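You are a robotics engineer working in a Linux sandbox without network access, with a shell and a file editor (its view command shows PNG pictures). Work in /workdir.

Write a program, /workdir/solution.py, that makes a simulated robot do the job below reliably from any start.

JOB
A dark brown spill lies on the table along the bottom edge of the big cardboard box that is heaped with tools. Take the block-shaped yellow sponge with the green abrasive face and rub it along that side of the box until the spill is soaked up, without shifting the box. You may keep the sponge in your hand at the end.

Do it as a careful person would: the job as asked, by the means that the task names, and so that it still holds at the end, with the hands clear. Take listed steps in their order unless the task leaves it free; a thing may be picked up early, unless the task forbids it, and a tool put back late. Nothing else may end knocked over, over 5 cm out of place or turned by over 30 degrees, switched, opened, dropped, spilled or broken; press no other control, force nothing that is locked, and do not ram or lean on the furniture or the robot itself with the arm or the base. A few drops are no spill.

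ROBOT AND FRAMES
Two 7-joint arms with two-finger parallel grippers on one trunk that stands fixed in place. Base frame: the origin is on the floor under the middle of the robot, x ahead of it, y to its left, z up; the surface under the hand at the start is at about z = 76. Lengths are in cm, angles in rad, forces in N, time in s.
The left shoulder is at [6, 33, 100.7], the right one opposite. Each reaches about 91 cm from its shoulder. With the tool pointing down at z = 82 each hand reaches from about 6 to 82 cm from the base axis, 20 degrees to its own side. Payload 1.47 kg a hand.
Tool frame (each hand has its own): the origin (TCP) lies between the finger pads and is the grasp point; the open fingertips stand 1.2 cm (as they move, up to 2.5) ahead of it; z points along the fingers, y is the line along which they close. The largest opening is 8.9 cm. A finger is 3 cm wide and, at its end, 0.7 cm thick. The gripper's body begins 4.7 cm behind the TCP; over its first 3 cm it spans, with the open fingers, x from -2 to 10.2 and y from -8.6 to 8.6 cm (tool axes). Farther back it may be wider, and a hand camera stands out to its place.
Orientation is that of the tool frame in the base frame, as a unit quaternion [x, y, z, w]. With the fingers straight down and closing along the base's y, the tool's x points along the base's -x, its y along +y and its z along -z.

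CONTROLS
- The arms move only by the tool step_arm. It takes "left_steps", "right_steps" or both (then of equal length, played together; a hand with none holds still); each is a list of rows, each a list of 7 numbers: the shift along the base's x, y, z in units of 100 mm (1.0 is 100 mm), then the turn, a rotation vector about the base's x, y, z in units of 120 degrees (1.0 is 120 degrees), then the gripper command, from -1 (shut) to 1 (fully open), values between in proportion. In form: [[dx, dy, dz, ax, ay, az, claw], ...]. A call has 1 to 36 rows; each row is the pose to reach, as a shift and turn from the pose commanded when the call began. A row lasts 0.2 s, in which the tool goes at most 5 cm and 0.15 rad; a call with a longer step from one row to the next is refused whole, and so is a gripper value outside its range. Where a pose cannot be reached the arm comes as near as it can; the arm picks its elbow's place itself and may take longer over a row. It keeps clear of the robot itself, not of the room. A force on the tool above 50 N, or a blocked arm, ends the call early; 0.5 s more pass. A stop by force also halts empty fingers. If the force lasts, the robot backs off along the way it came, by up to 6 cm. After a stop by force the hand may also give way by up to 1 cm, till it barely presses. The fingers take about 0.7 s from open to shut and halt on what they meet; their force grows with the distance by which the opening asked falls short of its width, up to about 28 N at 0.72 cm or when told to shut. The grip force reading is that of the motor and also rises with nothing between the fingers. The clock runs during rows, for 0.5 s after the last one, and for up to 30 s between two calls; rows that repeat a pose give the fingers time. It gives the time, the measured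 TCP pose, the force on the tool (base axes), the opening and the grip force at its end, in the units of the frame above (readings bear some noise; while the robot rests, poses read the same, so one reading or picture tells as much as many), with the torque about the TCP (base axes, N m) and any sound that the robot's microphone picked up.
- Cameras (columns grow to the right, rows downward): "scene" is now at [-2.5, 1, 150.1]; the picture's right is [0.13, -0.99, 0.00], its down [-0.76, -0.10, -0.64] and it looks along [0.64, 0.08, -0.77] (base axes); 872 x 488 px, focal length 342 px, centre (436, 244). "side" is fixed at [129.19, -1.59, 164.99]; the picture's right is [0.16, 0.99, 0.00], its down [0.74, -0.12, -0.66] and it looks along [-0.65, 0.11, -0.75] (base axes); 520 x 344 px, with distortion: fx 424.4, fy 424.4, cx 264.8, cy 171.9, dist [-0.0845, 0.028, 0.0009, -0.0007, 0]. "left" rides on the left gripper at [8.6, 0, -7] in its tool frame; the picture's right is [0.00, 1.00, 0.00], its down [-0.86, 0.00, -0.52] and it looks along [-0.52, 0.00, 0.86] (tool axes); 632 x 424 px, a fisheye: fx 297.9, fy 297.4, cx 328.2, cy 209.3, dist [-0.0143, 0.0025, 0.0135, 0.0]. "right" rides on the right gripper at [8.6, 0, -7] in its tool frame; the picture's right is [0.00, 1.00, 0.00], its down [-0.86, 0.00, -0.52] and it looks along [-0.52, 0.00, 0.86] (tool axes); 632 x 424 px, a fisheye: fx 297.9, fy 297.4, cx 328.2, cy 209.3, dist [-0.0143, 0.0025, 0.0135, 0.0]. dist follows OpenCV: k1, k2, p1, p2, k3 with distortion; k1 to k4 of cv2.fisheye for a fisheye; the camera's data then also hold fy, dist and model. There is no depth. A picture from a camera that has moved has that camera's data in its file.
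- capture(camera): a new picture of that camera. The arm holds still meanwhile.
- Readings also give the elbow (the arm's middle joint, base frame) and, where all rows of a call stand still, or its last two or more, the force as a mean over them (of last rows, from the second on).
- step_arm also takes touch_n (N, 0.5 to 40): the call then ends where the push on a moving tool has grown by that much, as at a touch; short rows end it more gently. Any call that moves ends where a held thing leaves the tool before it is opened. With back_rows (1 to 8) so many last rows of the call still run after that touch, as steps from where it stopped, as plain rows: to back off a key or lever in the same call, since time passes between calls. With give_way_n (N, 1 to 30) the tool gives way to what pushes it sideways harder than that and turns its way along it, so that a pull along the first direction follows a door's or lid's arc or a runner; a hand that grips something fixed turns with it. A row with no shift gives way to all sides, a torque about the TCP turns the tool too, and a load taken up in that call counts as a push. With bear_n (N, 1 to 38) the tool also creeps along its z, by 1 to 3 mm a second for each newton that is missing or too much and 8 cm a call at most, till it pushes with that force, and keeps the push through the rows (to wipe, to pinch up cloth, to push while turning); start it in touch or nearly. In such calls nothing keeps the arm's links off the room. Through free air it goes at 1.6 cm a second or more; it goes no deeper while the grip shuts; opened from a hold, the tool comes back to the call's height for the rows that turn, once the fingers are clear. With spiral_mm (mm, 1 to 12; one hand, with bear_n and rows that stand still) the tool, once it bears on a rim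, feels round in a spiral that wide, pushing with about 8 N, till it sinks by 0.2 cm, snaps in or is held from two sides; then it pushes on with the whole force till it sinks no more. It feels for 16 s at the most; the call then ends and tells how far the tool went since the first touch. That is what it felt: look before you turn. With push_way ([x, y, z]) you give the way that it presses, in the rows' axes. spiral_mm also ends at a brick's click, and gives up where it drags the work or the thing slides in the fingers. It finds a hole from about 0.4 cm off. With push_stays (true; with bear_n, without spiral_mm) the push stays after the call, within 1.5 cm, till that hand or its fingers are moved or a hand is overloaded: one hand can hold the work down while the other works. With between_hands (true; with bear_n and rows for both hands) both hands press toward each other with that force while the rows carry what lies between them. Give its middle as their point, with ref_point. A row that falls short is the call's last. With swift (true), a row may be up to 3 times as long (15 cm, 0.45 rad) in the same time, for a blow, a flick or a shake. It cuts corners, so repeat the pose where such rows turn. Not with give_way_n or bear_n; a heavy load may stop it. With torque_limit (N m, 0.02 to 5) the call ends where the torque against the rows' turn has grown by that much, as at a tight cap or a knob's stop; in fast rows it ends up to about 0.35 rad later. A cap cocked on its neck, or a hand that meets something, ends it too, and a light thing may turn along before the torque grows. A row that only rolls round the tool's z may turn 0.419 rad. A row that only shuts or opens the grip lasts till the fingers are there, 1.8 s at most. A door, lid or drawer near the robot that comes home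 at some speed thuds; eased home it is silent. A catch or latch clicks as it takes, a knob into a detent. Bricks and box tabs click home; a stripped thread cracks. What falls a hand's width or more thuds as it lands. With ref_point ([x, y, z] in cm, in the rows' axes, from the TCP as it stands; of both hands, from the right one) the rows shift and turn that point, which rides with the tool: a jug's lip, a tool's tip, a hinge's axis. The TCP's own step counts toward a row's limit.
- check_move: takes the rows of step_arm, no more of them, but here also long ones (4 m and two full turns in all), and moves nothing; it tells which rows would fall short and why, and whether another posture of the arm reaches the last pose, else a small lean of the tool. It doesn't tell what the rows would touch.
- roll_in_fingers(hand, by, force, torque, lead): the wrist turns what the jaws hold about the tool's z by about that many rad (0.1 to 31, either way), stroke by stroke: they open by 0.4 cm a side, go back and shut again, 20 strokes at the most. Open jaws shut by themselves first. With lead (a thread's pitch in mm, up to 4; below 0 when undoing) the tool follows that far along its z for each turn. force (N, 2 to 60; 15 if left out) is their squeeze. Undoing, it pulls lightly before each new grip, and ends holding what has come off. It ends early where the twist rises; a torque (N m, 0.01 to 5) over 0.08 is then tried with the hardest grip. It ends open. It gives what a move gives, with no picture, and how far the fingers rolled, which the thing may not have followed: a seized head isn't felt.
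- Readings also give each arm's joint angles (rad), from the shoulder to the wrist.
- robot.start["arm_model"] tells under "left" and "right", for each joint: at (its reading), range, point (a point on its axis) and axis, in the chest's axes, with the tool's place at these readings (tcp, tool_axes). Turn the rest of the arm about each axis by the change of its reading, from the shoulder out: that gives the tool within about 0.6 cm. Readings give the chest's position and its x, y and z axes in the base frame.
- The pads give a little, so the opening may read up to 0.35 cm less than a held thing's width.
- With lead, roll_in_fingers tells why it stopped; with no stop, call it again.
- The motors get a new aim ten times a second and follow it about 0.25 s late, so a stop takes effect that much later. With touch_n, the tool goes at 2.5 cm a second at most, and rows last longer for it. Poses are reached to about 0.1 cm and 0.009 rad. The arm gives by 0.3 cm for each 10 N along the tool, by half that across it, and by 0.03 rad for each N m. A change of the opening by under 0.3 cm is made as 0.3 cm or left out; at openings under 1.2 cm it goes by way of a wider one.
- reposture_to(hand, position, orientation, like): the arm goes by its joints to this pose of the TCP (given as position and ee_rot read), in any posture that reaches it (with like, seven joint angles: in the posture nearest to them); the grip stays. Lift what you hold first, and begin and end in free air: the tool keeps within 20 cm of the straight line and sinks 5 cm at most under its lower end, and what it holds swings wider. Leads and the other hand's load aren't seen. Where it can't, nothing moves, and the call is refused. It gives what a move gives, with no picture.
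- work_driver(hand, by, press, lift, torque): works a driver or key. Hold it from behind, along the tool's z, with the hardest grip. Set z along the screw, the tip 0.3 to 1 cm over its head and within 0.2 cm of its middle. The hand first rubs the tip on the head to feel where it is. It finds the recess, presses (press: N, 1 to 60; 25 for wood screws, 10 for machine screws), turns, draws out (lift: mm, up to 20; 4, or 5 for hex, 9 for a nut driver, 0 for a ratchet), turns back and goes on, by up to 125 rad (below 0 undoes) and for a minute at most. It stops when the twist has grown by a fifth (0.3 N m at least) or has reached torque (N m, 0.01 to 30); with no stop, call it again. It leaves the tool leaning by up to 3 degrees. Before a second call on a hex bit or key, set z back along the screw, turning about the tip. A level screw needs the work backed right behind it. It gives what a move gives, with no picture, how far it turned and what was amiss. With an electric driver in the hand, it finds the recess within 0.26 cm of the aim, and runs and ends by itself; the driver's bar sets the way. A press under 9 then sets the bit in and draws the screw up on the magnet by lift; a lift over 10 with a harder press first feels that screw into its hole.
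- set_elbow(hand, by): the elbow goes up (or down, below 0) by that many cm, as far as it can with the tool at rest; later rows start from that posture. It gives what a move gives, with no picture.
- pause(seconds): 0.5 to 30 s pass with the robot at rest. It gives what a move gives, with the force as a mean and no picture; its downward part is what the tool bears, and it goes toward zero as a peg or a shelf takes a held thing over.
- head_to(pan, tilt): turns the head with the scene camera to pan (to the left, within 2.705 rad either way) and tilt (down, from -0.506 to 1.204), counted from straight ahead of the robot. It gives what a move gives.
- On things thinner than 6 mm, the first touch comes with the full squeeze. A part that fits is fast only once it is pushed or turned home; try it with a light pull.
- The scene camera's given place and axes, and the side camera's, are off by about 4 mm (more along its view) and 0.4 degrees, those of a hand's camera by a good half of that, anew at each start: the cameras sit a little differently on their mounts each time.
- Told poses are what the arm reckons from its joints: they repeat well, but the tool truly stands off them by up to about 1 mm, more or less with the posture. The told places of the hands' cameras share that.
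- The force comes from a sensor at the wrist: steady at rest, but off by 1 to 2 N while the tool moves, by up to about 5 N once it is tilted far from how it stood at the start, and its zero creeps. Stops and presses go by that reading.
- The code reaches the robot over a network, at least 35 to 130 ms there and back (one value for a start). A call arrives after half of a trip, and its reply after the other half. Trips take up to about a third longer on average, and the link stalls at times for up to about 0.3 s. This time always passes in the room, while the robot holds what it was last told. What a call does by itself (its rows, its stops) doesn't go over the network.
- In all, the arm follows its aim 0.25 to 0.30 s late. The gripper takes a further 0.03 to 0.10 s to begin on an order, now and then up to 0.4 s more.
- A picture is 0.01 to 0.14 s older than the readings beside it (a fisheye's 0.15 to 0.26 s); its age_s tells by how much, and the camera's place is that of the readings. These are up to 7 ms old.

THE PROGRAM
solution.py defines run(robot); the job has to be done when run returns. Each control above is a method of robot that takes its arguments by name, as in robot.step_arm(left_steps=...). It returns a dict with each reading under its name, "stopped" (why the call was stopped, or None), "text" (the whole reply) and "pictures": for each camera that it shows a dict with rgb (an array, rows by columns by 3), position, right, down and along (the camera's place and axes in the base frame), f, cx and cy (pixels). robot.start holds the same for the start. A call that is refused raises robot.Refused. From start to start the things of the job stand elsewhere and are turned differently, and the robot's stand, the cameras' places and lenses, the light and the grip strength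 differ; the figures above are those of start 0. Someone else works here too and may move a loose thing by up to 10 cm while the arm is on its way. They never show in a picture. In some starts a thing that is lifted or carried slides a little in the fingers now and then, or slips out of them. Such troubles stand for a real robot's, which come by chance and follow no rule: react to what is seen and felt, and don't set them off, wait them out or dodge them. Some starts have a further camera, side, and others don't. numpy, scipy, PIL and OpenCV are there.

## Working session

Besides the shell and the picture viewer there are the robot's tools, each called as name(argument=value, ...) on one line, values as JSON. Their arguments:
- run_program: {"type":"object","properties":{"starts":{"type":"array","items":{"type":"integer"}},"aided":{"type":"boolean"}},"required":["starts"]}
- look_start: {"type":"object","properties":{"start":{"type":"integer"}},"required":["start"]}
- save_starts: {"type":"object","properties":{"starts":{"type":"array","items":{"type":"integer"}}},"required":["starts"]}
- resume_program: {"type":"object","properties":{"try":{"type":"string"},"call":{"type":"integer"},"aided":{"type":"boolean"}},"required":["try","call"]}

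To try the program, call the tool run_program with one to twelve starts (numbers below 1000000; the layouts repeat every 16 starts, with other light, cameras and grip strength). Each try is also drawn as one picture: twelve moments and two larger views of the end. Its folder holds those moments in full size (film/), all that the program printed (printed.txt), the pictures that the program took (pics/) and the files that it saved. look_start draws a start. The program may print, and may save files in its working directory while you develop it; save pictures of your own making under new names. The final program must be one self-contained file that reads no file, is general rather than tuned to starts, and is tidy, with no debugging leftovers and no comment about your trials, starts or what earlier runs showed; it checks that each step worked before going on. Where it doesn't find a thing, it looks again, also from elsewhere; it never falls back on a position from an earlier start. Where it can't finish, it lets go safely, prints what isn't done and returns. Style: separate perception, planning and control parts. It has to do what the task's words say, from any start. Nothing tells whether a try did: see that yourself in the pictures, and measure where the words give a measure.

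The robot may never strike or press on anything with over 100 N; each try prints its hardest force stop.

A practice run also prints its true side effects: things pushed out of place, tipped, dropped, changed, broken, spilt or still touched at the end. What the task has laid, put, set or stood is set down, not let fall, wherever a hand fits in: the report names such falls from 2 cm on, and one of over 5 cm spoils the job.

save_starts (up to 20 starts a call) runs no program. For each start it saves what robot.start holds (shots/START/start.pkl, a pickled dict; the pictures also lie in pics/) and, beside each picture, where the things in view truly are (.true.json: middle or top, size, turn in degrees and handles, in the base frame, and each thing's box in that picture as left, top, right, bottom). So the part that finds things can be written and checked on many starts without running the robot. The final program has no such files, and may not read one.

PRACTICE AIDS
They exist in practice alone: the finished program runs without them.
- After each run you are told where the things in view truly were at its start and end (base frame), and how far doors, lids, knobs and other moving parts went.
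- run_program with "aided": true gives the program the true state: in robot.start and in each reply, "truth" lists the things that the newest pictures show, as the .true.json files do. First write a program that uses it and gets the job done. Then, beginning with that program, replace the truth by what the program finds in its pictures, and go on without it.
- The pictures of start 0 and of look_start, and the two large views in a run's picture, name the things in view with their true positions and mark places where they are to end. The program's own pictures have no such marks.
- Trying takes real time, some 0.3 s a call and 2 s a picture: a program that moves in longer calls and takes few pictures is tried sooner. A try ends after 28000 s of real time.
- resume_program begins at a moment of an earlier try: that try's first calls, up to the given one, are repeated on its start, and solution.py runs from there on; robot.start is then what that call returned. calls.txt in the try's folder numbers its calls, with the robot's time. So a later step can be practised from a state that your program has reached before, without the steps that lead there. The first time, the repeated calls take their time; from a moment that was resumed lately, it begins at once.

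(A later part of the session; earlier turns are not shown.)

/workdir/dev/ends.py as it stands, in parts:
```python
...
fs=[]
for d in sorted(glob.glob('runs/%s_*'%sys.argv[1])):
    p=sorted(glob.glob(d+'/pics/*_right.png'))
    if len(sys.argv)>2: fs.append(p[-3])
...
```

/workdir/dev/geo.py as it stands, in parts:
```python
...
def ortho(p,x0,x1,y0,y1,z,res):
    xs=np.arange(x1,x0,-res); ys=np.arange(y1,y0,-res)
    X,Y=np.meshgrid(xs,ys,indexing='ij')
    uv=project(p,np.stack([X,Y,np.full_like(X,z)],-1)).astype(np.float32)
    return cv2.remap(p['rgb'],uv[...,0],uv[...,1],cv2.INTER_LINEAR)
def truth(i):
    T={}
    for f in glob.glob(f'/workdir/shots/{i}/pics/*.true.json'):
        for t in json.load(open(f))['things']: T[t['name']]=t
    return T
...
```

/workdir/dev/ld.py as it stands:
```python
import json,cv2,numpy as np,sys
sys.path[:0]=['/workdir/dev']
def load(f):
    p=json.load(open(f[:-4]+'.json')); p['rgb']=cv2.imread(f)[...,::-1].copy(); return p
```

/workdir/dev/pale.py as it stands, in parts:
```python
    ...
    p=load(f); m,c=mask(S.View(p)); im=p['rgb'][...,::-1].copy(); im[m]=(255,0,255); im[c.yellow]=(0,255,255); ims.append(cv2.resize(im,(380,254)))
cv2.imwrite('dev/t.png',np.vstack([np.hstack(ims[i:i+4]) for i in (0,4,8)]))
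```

run_program(starts=[1200,2337,3474,4611,5748,6885,8022,9159,10296,11433,12570,13707])

```text
start 1200: the program ran to its end; ended at 97 s after 46 calls; force stops 0; side effects: none; picture: runs/014_start1200/film.png
truly, at the start (base frame, cm): sponge middle [69.6, -25.0, 77.6]; banana box middle [75.1, 39.9, 88.0], turned -90.0 degrees; rack strap pack middle [57.6, 26.7, 95.4], turned -90.0 degrees; wall plug box middle [58.8, 29.0, 90.1], turned -89.0 degrees; curtain ring bag middle [55.3, 35.9, 96.6], turned -91.0 degrees; tube spanner middle [64.3, 30.9, 95.9], turned -88.0 degrees; tube patch box middle [61.5, 34.4, 94.9], turned -92.0 degrees; nail box middle [58.8, 29.4, 81.3], turned -89.0 degrees; eye bolt middle [61.0, 40.1, 96.4], turned -82.0 degrees; rubber sheet roll middle [72.1, 27.2, 86.1], turned -86.0 degrees; pulley block middle [56.7, 43.8, 92.7], turned -90.0 degrees; torn carton middle [65.2, 39.8, 94.3], turned -87.0 degrees; drill chuck middle [75.2, 34.1, 89.5], turned to 0.0 degrees (shut 0.0, open 360.0); staple box middle [62.1, 41.6, 83.0], turned -90.0 degrees; hex key wallet middle [68.6, 43.6, 95.5], turned -98.0 degrees; sander start button middle [60.0, 50.0, 100.5], slid to -0.0 (shut 0.0, open 0.3)
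truly, at the end (base frame, cm): sponge middle [62.1, -0.3, 81.8]; banana box middle [75.1, 39.9, 88.0], turned -90.0 degrees; curtain ring bag middle [55.3, 35.9, 96.6], turned -91.0 degrees; rack strap pack middle [57.6, 26.7, 95.4], turned -90.0 degrees; rubber sheet roll middle [72.1, 27.2, 86.1], turned -86.0 degrees; nail box middle [58.8, 29.4, 81.3], turned -89.0 degrees; wall plug box middle [58.8, 29.0, 90.1], turned -89.0 degrees; pulley block middle [56.7, 43.8, 92.7], turned -90.0 degrees; tube patch box middle [61.5, 34.4, 94.9], turned -92.0 degrees; eye bolt middle [61.0, 40.1, 96.4], turned -82.0 degrees; tube spanner middle [64.3, 30.9, 95.9], turned -88.0 degrees; sander start button middle [60.0, 50.0, 100.5], slid to -0.0 (shut 0.0, open 0.3); drill chuck middle [75.2, 34.1, 89.5], turned to 0.0 degrees (shut 0.0, open 360.0); torn carton middle [65.2, 39.8, 94.3], turned -87.0 degrees; steel rod middle [91.6, 24.5, 99.1], turned -6.0 degrees; drill cord middle [82.4, 31.6, 96.1]
truly, parts that move: drill chuck turns from 0 (shut) to 360 (open) degrees: 0 at the start, 0 to 0 on the way, 0 at the end; sander start button slides from 0 (shut) to 3 (open) mm: -0 at the start, -0 to -0 on the way, -0 at the end
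Done: the spill is soaked up; the sponge stays in the hand, clear of the box.

start 2337: the program ran to its end; ended at 92 s after 46 calls; force stops 0; side effects: none; picture: runs/014_start2337/film.png
truly, at the start (base frame, cm): sponge middle [83.0, -23.2, 77.6]; banana box middle [75.1, 34.9, 88.0], turned -90.0 degrees; rack strap pack middle [57.6, 21.7, 95.4], turned -90.0 degrees; curtain ring bag middle [55.3, 30.9, 96.6], turned -91.0 degrees; wall plug box middle [58.8, 24.0, 90.1], turned -89.0 degrees; tube patch box middle [61.5, 29.4, 94.9], turned -92.0 degrees; tube spanner middle [64.3, 25.9, 95.9], turned -88.0 degrees; eye bolt middle [61.0, 35.1, 96.4], turned -82.0 degrees; nail box middle [58.8, 24.4, 81.3], turned -89.0 degrees; pulley block middle [56.7, 38.8, 92.7], turned -90.0 degrees; drill plug middle [68.6, 29.8, 91.4], turned -100.0 degrees; torn carton middle [65.2, 34.8, 94.3], turned -87.0 degrees; sander start button middle [60.0, 45.0, 100.5], slid to -0.0 (shut 0.0, open 0.3); rubber sheet roll middle [72.1, 22.2, 86.1], turned -86.0 degrees; staple box middle [62.1, 36.6, 83.0], turned -90.0 degrees; hex key wallet middle [68.6, 38.6, 95.5], turned -98.0 degrees
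truly, at the end (base frame, cm): sponge middle [62.2, -5.7, 81.8]; banana box middle [75.1, 34.9, 88.0], turned -90.0 degrees; curtain ring bag middle [55.3, 30.9, 96.6], turned -91.0 degrees; rubber sheet roll middle [72.1, 22.2, 86.1], turned -86.0 degrees; rack strap pack middle [57.6, 21.7, 95.4], turned -90.0 degrees; nail box middle [58.8, 24.4, 81.3], turned -89.0 degrees; wall plug box middle [58.8, 24.0, 90.1], turned -89.0 degrees; pulley block middle [56.7, 38.8, 92.7], turned -90.0 degrees; eye bolt middle [61.0, 35.1, 96.4], turned -82.0 degrees; tube patch box middle [61.5, 29.4, 94.9], turned -92.0 degrees; sander start button middle [60.0, 45.0, 100.5], slid to -0.0 (shut 0.0, open 0.3); tube spanner middle [64.3, 25.9, 95.9], turned -88.0 degrees; tack box middle [69.8, 29.5, 83.1], turned -89.0 degrees; drill plug middle [68.6, 29.8, 91.4], turned -100.0 degrees; drill chuck middle [75.2, 29.1, 89.5], turned to 0.0 degrees (shut 0.0, open 360.0); torn carton middle [65.2, 34.8, 94.3], turned -87.0 degrees
truly, parts that move: sander start button slides from 0 (shut) to 3 (open) mm: -0 at the start, -0 to -0 on the way, -0 at the end; drill chuck turns from 0 (shut) to 360 (open) degrees: 0 at the start, 0 to 0 on the way, 0 at the end
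Done: the spill is soaked up; the sponge stays in the hand, clear of the box.

start 3474: the program ran to its end; ended at 93 s after 46 calls; force stops 0; side effects: none; picture: runs/014_start3474/film.png
truly, at the start (base frame, cm): sponge middle [58.7, -32.0, 77.6]; banana box middle [70.1, 39.9, 88.0], turned -90.0 degrees; rack strap pack middle [52.6, 26.7, 95.4], turned -90.0 degrees; wall plug box middle [53.8, 29.0, 90.1], turned -89.0 degrees; tube spanner middle [59.3, 30.9, 95.9], turned -88.0 degrees; nail box middle [53.8, 29.4, 81.3], turned -89.0 degrees; curtain ring bag middle [50.3, 35.9, 96.6], turned -91.0 degrees; tube patch box middle [56.5, 34.4, 94.9], turned -92.0 degrees; rubber sheet roll middle [67.1, 27.2, 86.1], turned -86.0 degrees; drill plug middle [63.6, 34.8, 91.4], turned -100.0 degrees; eye bolt middle [56.0, 40.1, 96.4], turned -82.0 degrees; tack box middle [64.8, 34.5, 83.1], turned -89.0 degrees; torn carton middle [60.2, 39.8, 94.3], turned -87.0 degrees; pulley block middle [51.7, 43.8, 92.7], turned -90.0 degrees; drill chuck middle [70.2, 34.1, 89.5], turned to 0.0 degrees (shut 0.0, open 360.0); staple box middle [57.1, 41.6, 83.0], turned -90.0 degrees
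truly, at the end (base frame, cm): sponge middle [57.3, -0.7, 81.6]; banana box middle [70.1, 39.9, 88.0], turned -90.0 degrees; curtain ring bag middle [50.3, 35.9, 96.6], turned -91.0 degrees; rack strap pack middle [52.6, 26.7, 95.4], turned -90.0 degrees; tube patch box middle [56.5, 34.4, 94.9], turned -92.0 degrees; wall plug box middle [53.8, 29.0, 90.1], turned -89.0 degrees; pulley block middle [51.7, 43.8, 92.7], turned -90.0 degrees; eye bolt middle [56.0, 40.1, 96.4], turned -82.0 degrees; rubber sheet roll middle [67.1, 27.2, 86.1], turned -86.0 degrees; nail box middle [53.8, 29.4, 81.3], turned -89.0 degrees; tube spanner middle [59.3, 30.9, 95.9], turned -88.0 degrees; sander start button middle [55.0, 50.0, 100.5], slid to -0.0 (shut 0.0, open 0.3); torn carton middle [60.2, 39.8, 94.3], turned -87.0 degrees; tack box middle [64.8, 34.5, 83.1], turned -89.0 degrees; drill plug middle [63.6, 34.8, 91.4], turned -100.0 degrees; hex key wallet middle [63.6, 43.6, 95.5], turned -98.0 degrees
truly, parts that move: drill chuck turns from 0 (shut) to 360 (open) degrees: 0 at the start, 0 to 0 on the way, 0 at the end; sander start button slides from 0 (shut) to 3 (open) mm: -0 at the start, -0 to -0 on the way, -0 at the end
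Done: the spill is soaked up; the sponge stays in the hand, clear of the box.

start 4611: the program ran to its end; ended at 93 s after 46 calls; force stops 0; side effects: none; picture: runs/014_start4611/film.png
truly, at the start (base frame, cm): sponge middle [59.8, -15.1, 77.6]; banana box middle [70.1, 44.9, 88.0], turned -90.0 degrees; rack strap pack middle [52.6, 31.7, 95.4], turned -90.0 degrees; wall plug box middle [53.8, 34.0, 90.1], turned -89.0 degrees; curtain ring bag middle [50.3, 40.9, 96.6], turned -91.0 degrees; tube spanner middle [59.3, 35.9, 95.9], turned -88.0 degrees; tube patch box middle [56.5, 39.4, 94.9], turned -92.0 degrees; nail box middle [53.8, 34.4, 81.3], turned -89.0 degrees; eye bolt middle [56.0, 45.1, 96.4], turned -82.0 degrees; rubber sheet roll middle [67.1, 32.2, 86.1], turned -86.0 degrees; pulley block middle [51.7, 48.8, 92.7], turned -90.0 degrees; torn carton middle [60.2, 44.8, 94.3], turned -87.0 degrees; hex key wallet middle [63.6, 48.6, 95.5], turned -98.0 degrees; drill cord middle [77.4, 36.6, 96.1]; staple box middle [57.1, 46.6, 83.0], turned -90.0 degrees; sander start button middle [55.0, 55.0, 100.5], slid to -0.0 (shut 0.0, open 0.3)
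truly, at the end (base frame, cm): sponge middle [57.5, 4.3, 81.7]; banana box middle [70.1, 44.9, 88.0], turned -90.0 degrees; rack strap pack middle [52.6, 31.7, 95.4], turned -90.0 degrees; curtain ring bag middle [50.3, 40.9, 96.6], turned -91.0 degrees; rubber sheet roll middle [67.1, 32.2, 86.1], turned -86.0 degrees; wall plug box middle [53.8, 34.0, 90.1], turned -89.0 degrees; tube patch box middle [56.5, 39.4, 94.9], turned -92.0 degrees; nail box middle [53.8, 34.4, 81.3], turned -89.0 degrees; pulley block middle [51.7, 48.8, 92.7], turned -90.0 degrees; tube spanner middle [59.3, 35.9, 95.9], turned -88.0 degrees; sander start button middle [55.0, 55.0, 100.5], slid to -0.0 (shut 0.0, open 0.3); torn carton middle [60.2, 44.8, 94.3], turned -87.0 degrees; steel rod middle [86.6, 29.5, 99.1], turned -6.0 degrees; hex key wallet middle [63.6, 48.6, 95.5], turned -98.0 degrees; drill cord middle [77.4, 36.6, 96.1]; staple box middle [57.1, 46.6, 83.0], turned -90.0 degrees
truly, parts that move: sander start button slides from 0 (shut) to 3 (open) mm: -0 at the start, -0 to -0 on the way, -0 at the end
Done: the spill is soaked up; the sponge stays in the hand, clear of the box.

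start 5748: the program ran to its end; ended at 92 s after 46 calls; force stops 0; side effects: none; picture: runs/014_start5748/film.png
truly, at the start (base frame, cm): sponge middle [80.9, -18.1, 77.6]; banana box middle [70.1, 39.9, 88.0], turned -90.0 degrees; rack strap pack middle [52.6, 26.7, 95.4], turned -90.0 degrees; wall plug box middle [53.8, 29.0, 90.1], turned -89.0 degrees; curtain ring bag middle [50.3, 35.9, 96.6], turned -91.0 degrees; tube patch box middle [56.5, 34.4, 94.9], turned -92.0 degrees; tube spanner middle [59.3, 30.9, 95.9], turned -88.0 degrees; nail box middle [53.8, 29.4, 81.3], turned -89.0 degrees; eye bolt middle [56.0, 40.1, 96.4], turned -82.0 degrees; pulley block middle [51.7, 43.8, 92.7], turned -90.0 degrees; rubber sheet roll middle [67.1, 27.2, 86.1], turned -86.0 degrees; torn carton middle [60.2, 39.8, 94.3], turned -87.0 degrees; sander start button middle [55.0, 50.0, 100.5], slid to -0.0 (shut 0.0, open 0.3); hex key wallet middle [63.6, 43.6, 95.5], turned -98.0 degrees; tack box middle [64.8, 34.5, 83.1], turned -89.0 degrees; staple box middle [57.1, 41.6, 83.0], turned -90.0 degrees
truly, at the end (base frame, cm): sponge middle [57.2, -0.5, 81.7]; banana box middle [70.1, 39.9, 88.0], turned -90.0 degrees; curtain ring bag middle [50.3, 35.9, 96.6], turned -91.0 degrees; rack strap pack middle [52.6, 26.7, 95.4], turned -90.0 degrees; tube patch box middle [56.5, 34.4, 94.9], turned -92.0 degrees; wall plug box middle [53.8, 29.0, 90.1], turned -89.0 degrees; pulley block middle [51.7, 43.8, 92.7], turned -90.0 degrees; eye bolt middle [56.0, 40.1, 96.4], turned -82.0 degrees; rubber sheet roll middle [67.1, 27.2, 86.1], turned -86.0 degrees; nail box middle [53.8, 29.4, 81.3], turned -89.0 degrees; tube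 spanner middle [59.3, 30.9, 95.9], turned -88.0 degrees; sander start button middle [55.0, 50.0, 100.5], slid to -0.0 (shut 0.0, open 0.3); torn carton middle [60.2, 39.8, 94.3], turned -87.0 degrees; tack box middle [64.8, 34.5, 83.1], turned -89.0 degrees; hex key wallet middle [63.6, 43.6, 95.5], turned -98.0 degrees; orbital sander middle [58.1, 52.8, 95.4], turned -90.0 degrees
truly, parts that move: sander start button slides from 0 (shut) to 3 (open) mm: -0 at the start, -0 to -0 on the way, -0 at the end; drill chuck turns from 0 (shut) to 360 (open) degrees: 0 at the start, 0 to 0 on the way, 0 at the end
Done: the spill is soaked up; the sponge stays in the hand, clear of the box.

start 6885: the program ran to its end; ended at 96 s after 46 calls; force stops 0; side effects: none; picture: runs/014_start6885/film.png
truly, at the start (base frame, cm): sponge middle [53.5, -26.2, 77.6]; banana box middle [75.1, 44.9, 88.0], turned -90.0 degrees; rack strap pack middle [57.6, 31.7, 95.4], turned -90.0 degrees; wall plug box middle [58.8, 34.0, 90.1], turned -89.0 degrees; curtain ring bag middle [55.3, 40.9, 96.6], turned -91.0 degrees; tube spanner middle [64.3, 35.9, 95.9], turned -88.0 degrees; nail box middle [58.8, 34.4, 81.3], turned -89.0 degrees; tube patch box middle [61.5, 39.4, 94.9], turned -92.0 degrees; wire brush middle [78.5, -39.0, 78.0], turned -88.0 degrees; rubber sheet roll middle [72.1, 32.2, 86.1], turned -86.0 degrees; drill plug middle [68.6, 39.8, 91.4], turned -100.0 degrees; eye bolt middle [61.0, 45.1, 96.4], turned -82.0 degrees; pulley block middle [56.7, 48.8, 92.7], turned -90.0 degrees; torn carton middle [65.2, 44.8, 94.3], turned -87.0 degrees; tack box middle [69.8, 39.5, 83.1], turned -89.0 degrees; drill chuck middle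 [75.2, 39.1, 89.5], turned to 0.0 degrees (shut 0.0, open 360.0)
truly, at the end (base frame, cm): sponge middle [62.4, 4.2, 81.9]; banana box middle [75.1, 44.9, 88.0], turned -90.0 degrees; curtain ring bag middle [55.3, 40.9, 96.6], turned -91.0 degrees; rack strap pack middle [57.6, 31.7, 95.4], turned -90.0 degrees; rubber sheet roll middle [72.1, 32.2, 86.1], turned -86.0 degrees; nail box middle [58.8, 34.4, 81.3], turned -89.0 degrees; wall plug box middle [58.8, 34.0, 90.1], turned -89.0 degrees; tube patch box middle [61.5, 39.4, 94.9], turned -92.0 degrees; tube spanner middle [64.3, 35.9, 95.9], turned -88.0 degrees; pulley block middle [56.7, 48.8, 92.7], turned -90.0 degrees; eye bolt middle [61.0, 45.1, 96.4], turned -82.0 degrees; tack box middle [69.8, 39.5, 83.1], turned -89.0 degrees; drill plug middle [68.6, 39.8, 91.4], turned -100.0 degrees; drill chuck middle [75.2, 39.1, 89.5], turned to 0.0 degrees (shut 0.0, open 360.0); sander start button middle [60.0, 55.0, 100.5], slid to -0.0 (shut 0.0, open 0.3); steel rod middle [91.6, 29.5, 99.1], turned -6.0 degrees
truly, parts that move: drill chuck turns from 0 (shut) to 360 (open) degrees: 0 at the start, 0 to 0 on the way, 0 at the end; sander start button slides from 0 (shut) to 3 (open) mm: -0 at the start, -0 to -0 on the way, -0 at the end
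Done: the spill is soaked up; the sponge stays in the hand, clear of the box.

start 8022: the program ran to its end; ended at 97 s after 46 calls; force stops 0; side effects: none; picture: runs/014_start8022/film.png
truly, at the start (base frame, cm): sponge middle [81.5, -1.7, 77.6]; banana box middle [75.1, 39.9, 88.0], turned -90.0 degrees; rack strap pack middle [57.6, 26.7, 95.4], turned -90.0 degrees; curtain ring bag middle [55.3, 35.9, 96.6], turned -91.0 degrees; wall plug box middle [58.8, 29.0, 90.1], turned -89.0 degrees; tube patch box middle [61.5, 34.4, 94.9], turned -92.0 degrees; tube spanner middle [64.3, 30.9, 95.9], turned -88.0 degrees; nail box middle [58.8, 29.4, 81.3], turned -89.0 degrees; eye bolt middle [61.0, 40.1, 96.4], turned -82.0 degrees; pulley block middle [56.7, 43.8, 92.7], turned -90.0 degrees; drill plug middle [68.6, 34.8, 91.4], turned -100.0 degrees; torn carton middle [65.2, 39.8, 94.3], turned -87.0 degrees; rubber sheet roll middle [72.1, 27.2, 86.1], turned -86.0 degrees; staple box middle [62.1, 41.6, 83.0], turned -90.0 degrees; sander start button middle [60.0, 50.0, 100.5], slid to -0.0 (shut 0.0, open 0.3); tack box middle [69.8, 34.5, 83.1], turned -89.0 degrees
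truly, at the end (base frame, cm): sponge middle [62.4, 0.0, 81.8]; banana box middle [75.1, 39.9, 88.0], turned -90.0 degrees; curtain ring bag middle [55.3, 35.9, 96.6], turned -91.0 degrees; rubber sheet roll middle [72.1, 27.2, 86.1], turned -86.0 degrees; rack strap pack middle [57.6, 26.7, 95.4], turned -90.0 degrees; nail box middle [58.8, 29.4, 81.3], turned -89.0 degrees; wall plug box middle [58.8, 29.0, 90.1], turned -89.0 degrees; pulley block middle [56.7, 43.8, 92.7], turned -90.0 degrees; tube patch box middle [61.5, 34.4, 94.9], turned -92.0 degrees; tube spanner middle [64.3, 30.9, 95.9], turned -88.0 degrees; eye bolt middle [61.0, 40.1, 96.4], turned -82.0 degrees; sander start button middle [60.0, 50.0, 100.5], slid to -0.0 (shut 0.0, open 0.3); tack box middle [69.8, 34.5, 83.1], turned -89.0 degrees; drill plug middle [68.6, 34.8, 91.4], turned -100.0 degrees; drill chuck middle [75.2, 34.1, 89.5], turned to 0.0 degrees (shut 0.0, open 360.0); steel rod middle [91.6, 24.5, 99.1], turned -6.0 degrees
truly, parts that move: sander start button slides from 0 (shut) to 3 (open) mm: -0 at the start, -0 to -0 on the way, -0 at the end; drill chuck turns from 0 (shut) to 360 (open) degrees: 0 at the start, 0 to 0 on the way, 0 at the end
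Done: the spill is soaked up; the sponge stays in the hand, clear of the box.

start 9159: the program ran to its end; ended at 84 s after 44 calls; force stops 0; side effects: none; picture: runs/014_start9159/film.png
truly, at the start (base frame, cm): sponge middle [76.1, -3.8, 77.6]; banana box middle [75.1, 39.9, 88.0], turned -90.0 degrees; rack strap pack middle [57.6, 26.7, 95.4], turned -90.0 degrees; curtain ring bag middle [55.3, 35.9, 96.6], turned -91.0 degrees; wall plug box middle [58.8, 29.0, 90.1], turned -89.0 degrees; tube patch box middle [61.5, 34.4, 94.9], turned -92.0 degrees; tube spanner middle [64.3, 30.9, 95.9], turned -88.0 degrees; nail box middle [58.8, 29.4, 81.3], turned -89.0 degrees; eye bolt middle [61.0, 40.1, 96.4], turned -82.0 degrees; pulley block middle [56.7, 43.8, 92.7], turned -90.0 degrees; torn carton middle [65.2, 39.8, 94.3], turned -87.0 degrees; rubber sheet roll middle [72.1, 27.2, 86.1], turned -86.0 degrees; staple box middle [62.1, 41.6, 83.0], turned -90.0 degrees; sander start button middle [60.0, 50.0, 100.5], slid to -0.0 (shut 0.0, open 0.3); hex key wallet middle [68.6, 43.6, 95.5], turned -98.0 degrees; sander cord middle [67.7, 47.4, 90.0]
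truly, at the end (base frame, cm): sponge middle [62.5, -0.8, 81.6]; banana box middle [75.1, 39.9, 88.0], turned -90.0 degrees; curtain ring bag middle [55.3, 35.9, 96.6], turned -91.0 degrees; rack strap pack middle [57.6, 26.7, 95.4], turned -90.0 degrees; rubber sheet roll middle [72.1, 27.2, 86.1], turned -86.0 degrees; nail box middle [58.8, 29.4, 81.3], turned -89.0 degrees; wall plug box middle [58.8, 29.0, 90.1], turned -89.0 degrees; pulley block middle [56.7, 43.8, 92.7], turned -90.0 degrees; tube patch box middle [61.5, 34.4, 94.9], turned -92.0 degrees; eye bolt middle [61.0, 40.1, 96.4], turned -82.0 degrees; tube spanner middle [64.3, 30.9, 95.9], turned -88.0 degrees; sander start button middle [60.0, 50.0, 100.5], slid to -0.0 (shut 0.0, open 0.3); drill chuck middle [75.2, 34.1, 89.5], turned to 0.0 degrees (shut 0.0, open 360.0); torn carton middle [65.2, 39.8, 94.3], turned -87.0 degrees; steel rod middle [91.6, 24.5, 99.1], turned -6.0 degrees; drill cord middle [82.4, 31.6, 96.1]
truly, parts that move: sander start button slides from 0 (shut) to 3 (open) mm: -0 at the start, -0 to -0 on the way, -0 at the end; drill chuck turns from 0 (shut) to 360 (open) degrees: 0 at the start, 0 to 0 on the way, 0 at the end
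Done: the spill is soaked up; the sponge stays in the hand, clear of the box.

start 10296: the program ran to its end; ended at 93 s after 46 calls; force stops 0; side effects: none; picture: runs/014_start10296/film.png
truly, at the start (base frame, cm): sponge middle [55.0, -10.6, 77.6]; banana box middle [75.1, 39.9, 88.0], turned -90.0 degrees; rack strap pack middle [57.6, 26.7, 95.4], turned -90.0 degrees; wall plug box middle [58.8, 29.0, 90.1], turned -89.0 degrees; curtain ring bag middle [55.3, 35.9, 96.6], turned -91.0 degrees; tube spanner middle [64.3, 30.9, 95.9], turned -88.0 degrees; nail box middle [58.8, 29.4, 81.3], turned -89.0 degrees; eye bolt middle [61.0, 40.1, 96.4], turned -82.0 degrees; pulley block middle [56.7, 43.8, 92.7], turned -90.0 degrees; rubber sheet roll middle [72.1, 27.2, 86.1], turned -86.0 degrees; torn carton middle [65.2, 39.8, 94.3], turned -87.0 degrees; staple box middle [62.1, 41.6, 83.0], turned -90.0 degrees; sander start button middle [60.0, 50.0, 100.5], slid to -0.0 (shut 0.0, open 0.3); hex key wallet middle [68.6, 43.6, 95.5], turned -98.0 degrees; drill chuck middle [75.2, 34.1, 89.5], turned to 0.0 degrees (shut 0.0, open 360.0); sander cord middle [67.7, 47.4, 90.0]
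truly, at the end (base frame, cm): sponge middle [62.3, -0.5, 81.7]; banana box middle [75.1, 39.9, 88.0], turned -90.0 degrees; curtain ring bag middle [55.3, 35.9, 96.6], turned -91.0 degrees; rack strap pack middle [57.6, 26.7, 95.4], turned -90.0 degrees; rubber sheet roll middle [72.1, 27.2, 86.1], turned -86.0 degrees; nail box middle [58.8, 29.4, 81.3], turned -89.0 degrees; wall plug box middle [58.8, 29.0, 90.1], turned -89.0 degrees; pulley block middle [56.7, 43.8, 92.7], turned -90.0 degrees; eye bolt middle [61.0, 40.1, 96.4], turned -82.0 degrees; tube spanner middle [64.3, 30.9, 95.9], turned -88.0 degrees; sander start button middle [60.0, 50.0, 100.5], slid to -0.0 (shut 0.0, open 0.3); drill chuck middle [75.2, 34.1, 89.5], turned to 0.0 degrees (shut 0.0, open 360.0); torn carton middle [65.2, 39.8, 94.3], turned -87.0 degrees; steel rod middle [91.6, 24.5, 99.1], turned -6.0 degrees; drill cord middle [82.4, 31.6, 96.1]; orbital sander middle [63.1, 52.8, 95.4], turned -90.0 degrees
truly, parts that move: sander start button slides from 0 (shut) to 3 (open) mm: -0 at the start, -0 to -0 on the way, -0 at the end; drill chuck turns from 0 (shut) to 360 (open) degrees: 0 at the start, 0 to 0 on the way, 0 at the end
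Done: the spill is soaked up; the sponge stays in the hand, clear of the box.

start 11433: the program ran to its end; ended at 89 s after 46 calls; force stops 0; side effects: none; picture: runs/014_start11433/film.png
truly, at the start (base frame, cm): sponge middle [78.8, -13.1, 77.6]; banana box middle [80.1, 34.9, 88.0], turned -90.0 degrees; rack strap pack middle [62.6, 21.7, 95.4], turned -90.0 degrees; curtain ring bag middle [60.3, 30.9, 96.6], turned -91.0 degrees; wall plug box middle [63.8, 24.0, 90.1], turned -89.0 degrees; tube patch box middle [66.5, 29.4, 94.9], turned -92.0 degrees; pulley block middle [61.7, 38.8, 92.7], turned -90.0 degrees; tube spanner middle [69.3, 25.9, 95.9], turned -88.0 degrees; eye bolt middle [66.0, 35.1, 96.4], turned -82.0 degrees; nail box middle [63.8, 24.4, 81.3], turned -89.0 degrees; sander start button middle [65.0, 45.0, 100.5], slid to -0.0 (shut 0.0, open 0.3); torn carton middle [70.2, 34.8, 94.3], turned -87.0 degrees; staple box middle [67.1, 36.6, 83.0], turned -90.0 degrees; hex key wallet middle [73.6, 38.6, 95.5], turned -98.0 degrees; rubber sheet roll middle [77.1, 22.2, 86.1], turned -86.0 degrees; orbital sander middle [68.1, 47.8, 95.4], turned -90.0 degrees
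truly, at the end (base frame, cm): sponge middle [67.4, -5.7, 81.8]; banana box middle [80.1, 34.9, 88.0], turned -90.0 degrees; rubber sheet roll middle [77.1, 22.2, 86.1], turned -86.0 degrees; rack strap pack middle [62.6, 21.7, 95.4], turned -90.0 degrees; nail box middle [63.8, 24.4, 81.3], turned -89.0 degrees; wall plug box middle [63.8, 24.0, 90.1], turned -89.0 degrees; curtain ring bag middle [60.3, 30.9, 96.6], turned -91.0 degrees; tube spanner middle [69.3, 25.9, 95.9], turned -88.0 degrees; pulley block middle [61.7, 38.8, 92.7], turned -90.0 degrees; tack box middle [74.8, 29.5, 83.1], turned -89.0 degrees; eye bolt middle [66.0, 35.1, 96.4], turned -82.0 degrees; tube patch box middle [66.5, 29.4, 94.9], turned -92.0 degrees; sander start button middle [65.0, 45.0, 100.5], slid to -0.0 (shut 0.0, open 0.3); drill chuck middle [80.2, 29.0, 89.5], turned to 0.0 degrees (shut 0.0, open 360.0); steel rod middle [96.6, 19.5, 99.1], turned -6.0 degrees; drill cord middle [87.4, 26.6, 96.1]
truly, parts that move: sander start button slides from 0 (shut) to 3 (open) mm: -0 at the start, -0 to -0 on the way, -0 at the end; drill chuck turns from 0 (shut) to 360 (open) degrees: 0 at the start, 0 to 0 on the way, 0 at the end
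Done: the spill is soaked up; the sponge stays in the hand, clear of the box.

start 12570: the program ran to its end; ended at 85 s after 44 calls; force stops 0; side effects: none; picture: runs/014_start12570/film.png
truly, at the start (base frame, cm): sponge middle [60.2, -27.7, 77.6]; banana box middle [80.1, 39.9, 88.0], turned -90.0 degrees; rack strap pack middle [62.6, 26.7, 95.4], turned -90.0 degrees; curtain ring bag middle [60.3, 35.9, 96.6], turned -91.0 degrees; wall plug box middle [63.8, 29.0, 90.1], turned -89.0 degrees; tube patch box middle [66.5, 34.4, 94.9], turned -92.0 degrees; tube spanner middle [69.3, 30.9, 95.9], turned -88.0 degrees; nail box middle [63.8, 29.4, 81.3], turned -89.0 degrees; eye bolt middle [66.0, 40.1, 96.4], turned -82.0 degrees; pulley block middle [61.7, 43.8, 92.7], turned -90.0 degrees
truly, at the end (base frame, cm): sponge middle [67.3, -0.4, 81.6]; banana box middle [80.1, 39.9, 88.0], turned -90.0 degrees; rubber sheet roll middle [77.1, 27.2, 86.1], turned -86.0 degrees; rack strap pack middle [62.6, 26.7, 95.4], turned -90.0 degrees; nail box middle [63.8, 29.4, 81.3], turned -89.0 degrees; wall plug box middle [63.8, 29.0, 90.1], turned -89.0 degrees; curtain ring bag middle [60.3, 35.9, 96.6], turned -91.0 degrees; tube spanner middle [69.3, 30.9, 95.9], turned -88.0 degrees; tack box middle [74.8, 34.5, 83.1], turned -89.0 degrees; pulley block middle [61.7, 43.8, 92.7], turned -90.0 degrees; drill plug middle [73.6, 34.8, 91.4], turned -100.0 degrees; tube patch box middle [66.5, 34.4, 94.9], turned -92.0 degrees; drill chuck middle [80.2, 34.0, 89.5], turned to 0.0 degrees (shut 0.0, open 360.0); eye bolt middle [66.0, 40.1, 96.4], turned -82.0 degrees; steel rod middle [96.6, 24.5, 99.1], turned -6.0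 degrees; sander start button middle [65.0, 50.0, 100.5], slid to -0.0 (shut 0.0, open 0.3)
truly, parts that move: sander start button slides from 0 (shut) to 3 (open) mm: -0 at the start, -0 to -0 on the way, -0 at the end; drill chuck turns from 0 (shut) to 360 (open) degrees: 0 at the start, 0 to 0 on the way, 0 at the end
Done: the spill is soaked up; the sponge stays in the hand, clear of the box.

start 13707: the program ran to its end; ended at 92 s after 46 calls; force stops 0; side effects: none; picture: runs/014_start13707/film.png
truly, at the start (base frame, cm): sponge middle [74.4, -16.5, 77.6]; banana box middle [75.1, 34.9, 88.0], turned -90.0 degrees; rack strap pack middle [57.6, 21.7, 95.4], turned -90.0 degrees; curtain ring bag middle [55.3, 30.9, 96.6], turned -91.0 degrees; wall plug box middle [58.8, 24.0, 90.1], turned -89.0 degrees; tube patch box middle [61.5, 29.4, 94.9], turned -92.0 degrees; tube spanner middle [64.3, 25.9, 95.9], turned -88.0 degrees; eye bolt middle [61.0, 35.1, 96.4], turned -82.0 degrees; pulley block middle [56.7, 38.8, 92.7], turned -90.0 degrees; nail box middle [58.8, 24.4, 81.3], turned -89.0 degrees; torn carton middle [65.2, 34.8, 94.3], turned -87.0 degrees; sander start button middle [60.0, 45.0, 100.5], slid to -0.0 (shut 0.0, open 0.3); rubber sheet roll middle [72.1, 22.2, 86.1], turned -86.0 degrees; staple box middle [62.1, 36.6, 83.0], turned -90.0 degrees; hex key wallet middle [68.6, 38.6, 95.5], turned -98.0 degrees
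truly, at the end (base frame, cm): sponge middle [62.2, -5.4, 81.8]; banana box middle [75.1, 34.9, 88.0], turned -90.0 degrees; curtain ring bag middle [55.3, 30.9, 96.6], turned -91.0 degrees; rubber sheet roll middle [72.1, 22.2, 86.1], turned -86.0 degrees; rack strap pack middle [57.6, 21.7, 95.4], turned -90.0 degrees; nail box middle [58.8, 24.4, 81.3], turned -89.0 degrees; wall plug box middle [58.8, 24.0, 90.1], turned -89.0 degrees; pulley block middle [56.7, 38.8, 92.7], turned -90.0 degrees; eye bolt middle [61.0, 35.1, 96.4], turned -82.0 degrees; sander start button middle [60.0, 45.0, 100.5], slid to -0.0 (shut 0.0, open 0.3); tube spanner middle [64.3, 25.9, 95.9], turned -88.0 degrees; drill chuck middle [75.2, 29.1, 89.5], turned to 0.0 degrees (shut 0.0, open 360.0); torn carton middle [65.2, 34.8, 94.3], turned -87.0 degrees; orbital sander middle [63.1, 47.8, 95.4], turned -90.0 degrees; steel rod middle [91.6, 19.5, 99.1], turned -6.0 degrees; hex key wallet middle [68.6, 38.6, 95.5], turned -98.0 degrees
truly, parts that move: sander start button slides from 0 (shut) to 3 (open) mm: -0 at the start, -0 to -0 on the way, -0 at the end; drill chuck turns from 0 (shut) to 360 (open) degrees: 0 at the start, 0 to 0 on the way, 0 at the end
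Done: the spill is soaked up; the sponge stays in the hand, clear of the box.
```

```bash
cd /workdir; cat > dev/ends2.py <<'EOF'
import sys,glob; sys.path[:0]=['dev']
from ld import *
from geo import ortho,truth
ims=[]
for d in sorted(glob.glob('runs/%s_*'%sys.argv[1]),key=lambda d:int(d.split('start')[1])):
    st=int(d.split('start')[1]); b=truth(st%16)['banana box']['centre']; x0=b[0]-25.2; y0=b[1]-19.6
    fs=sorted(glob.glob(d+'/pics/*_right.png'))
    for f in (fs[1],fs[-1]):
        im=ortho(load(f),x0-1,x0+25,y0-18,y0+2,76,0.115)[...,::-1].copy(); im=np.clip(im*1.4,0,255).astype(np.uint8)
        cv2.putText(im,f'{st} '+f[-13:-10],(3,14),0,0.45,(0,255,255),1); ims.append(im[:225,:172])
while len(ims)%8: ims.append(np.zeros_like(ims[0]))
cv2.imwrite('dev/t.png',np.vstack([np.hstack(ims[i:i+8]) for i in range(0,len(ims),8)]))
EOF
python3 dev/ends2.py 014
```

```text
(no output)
```

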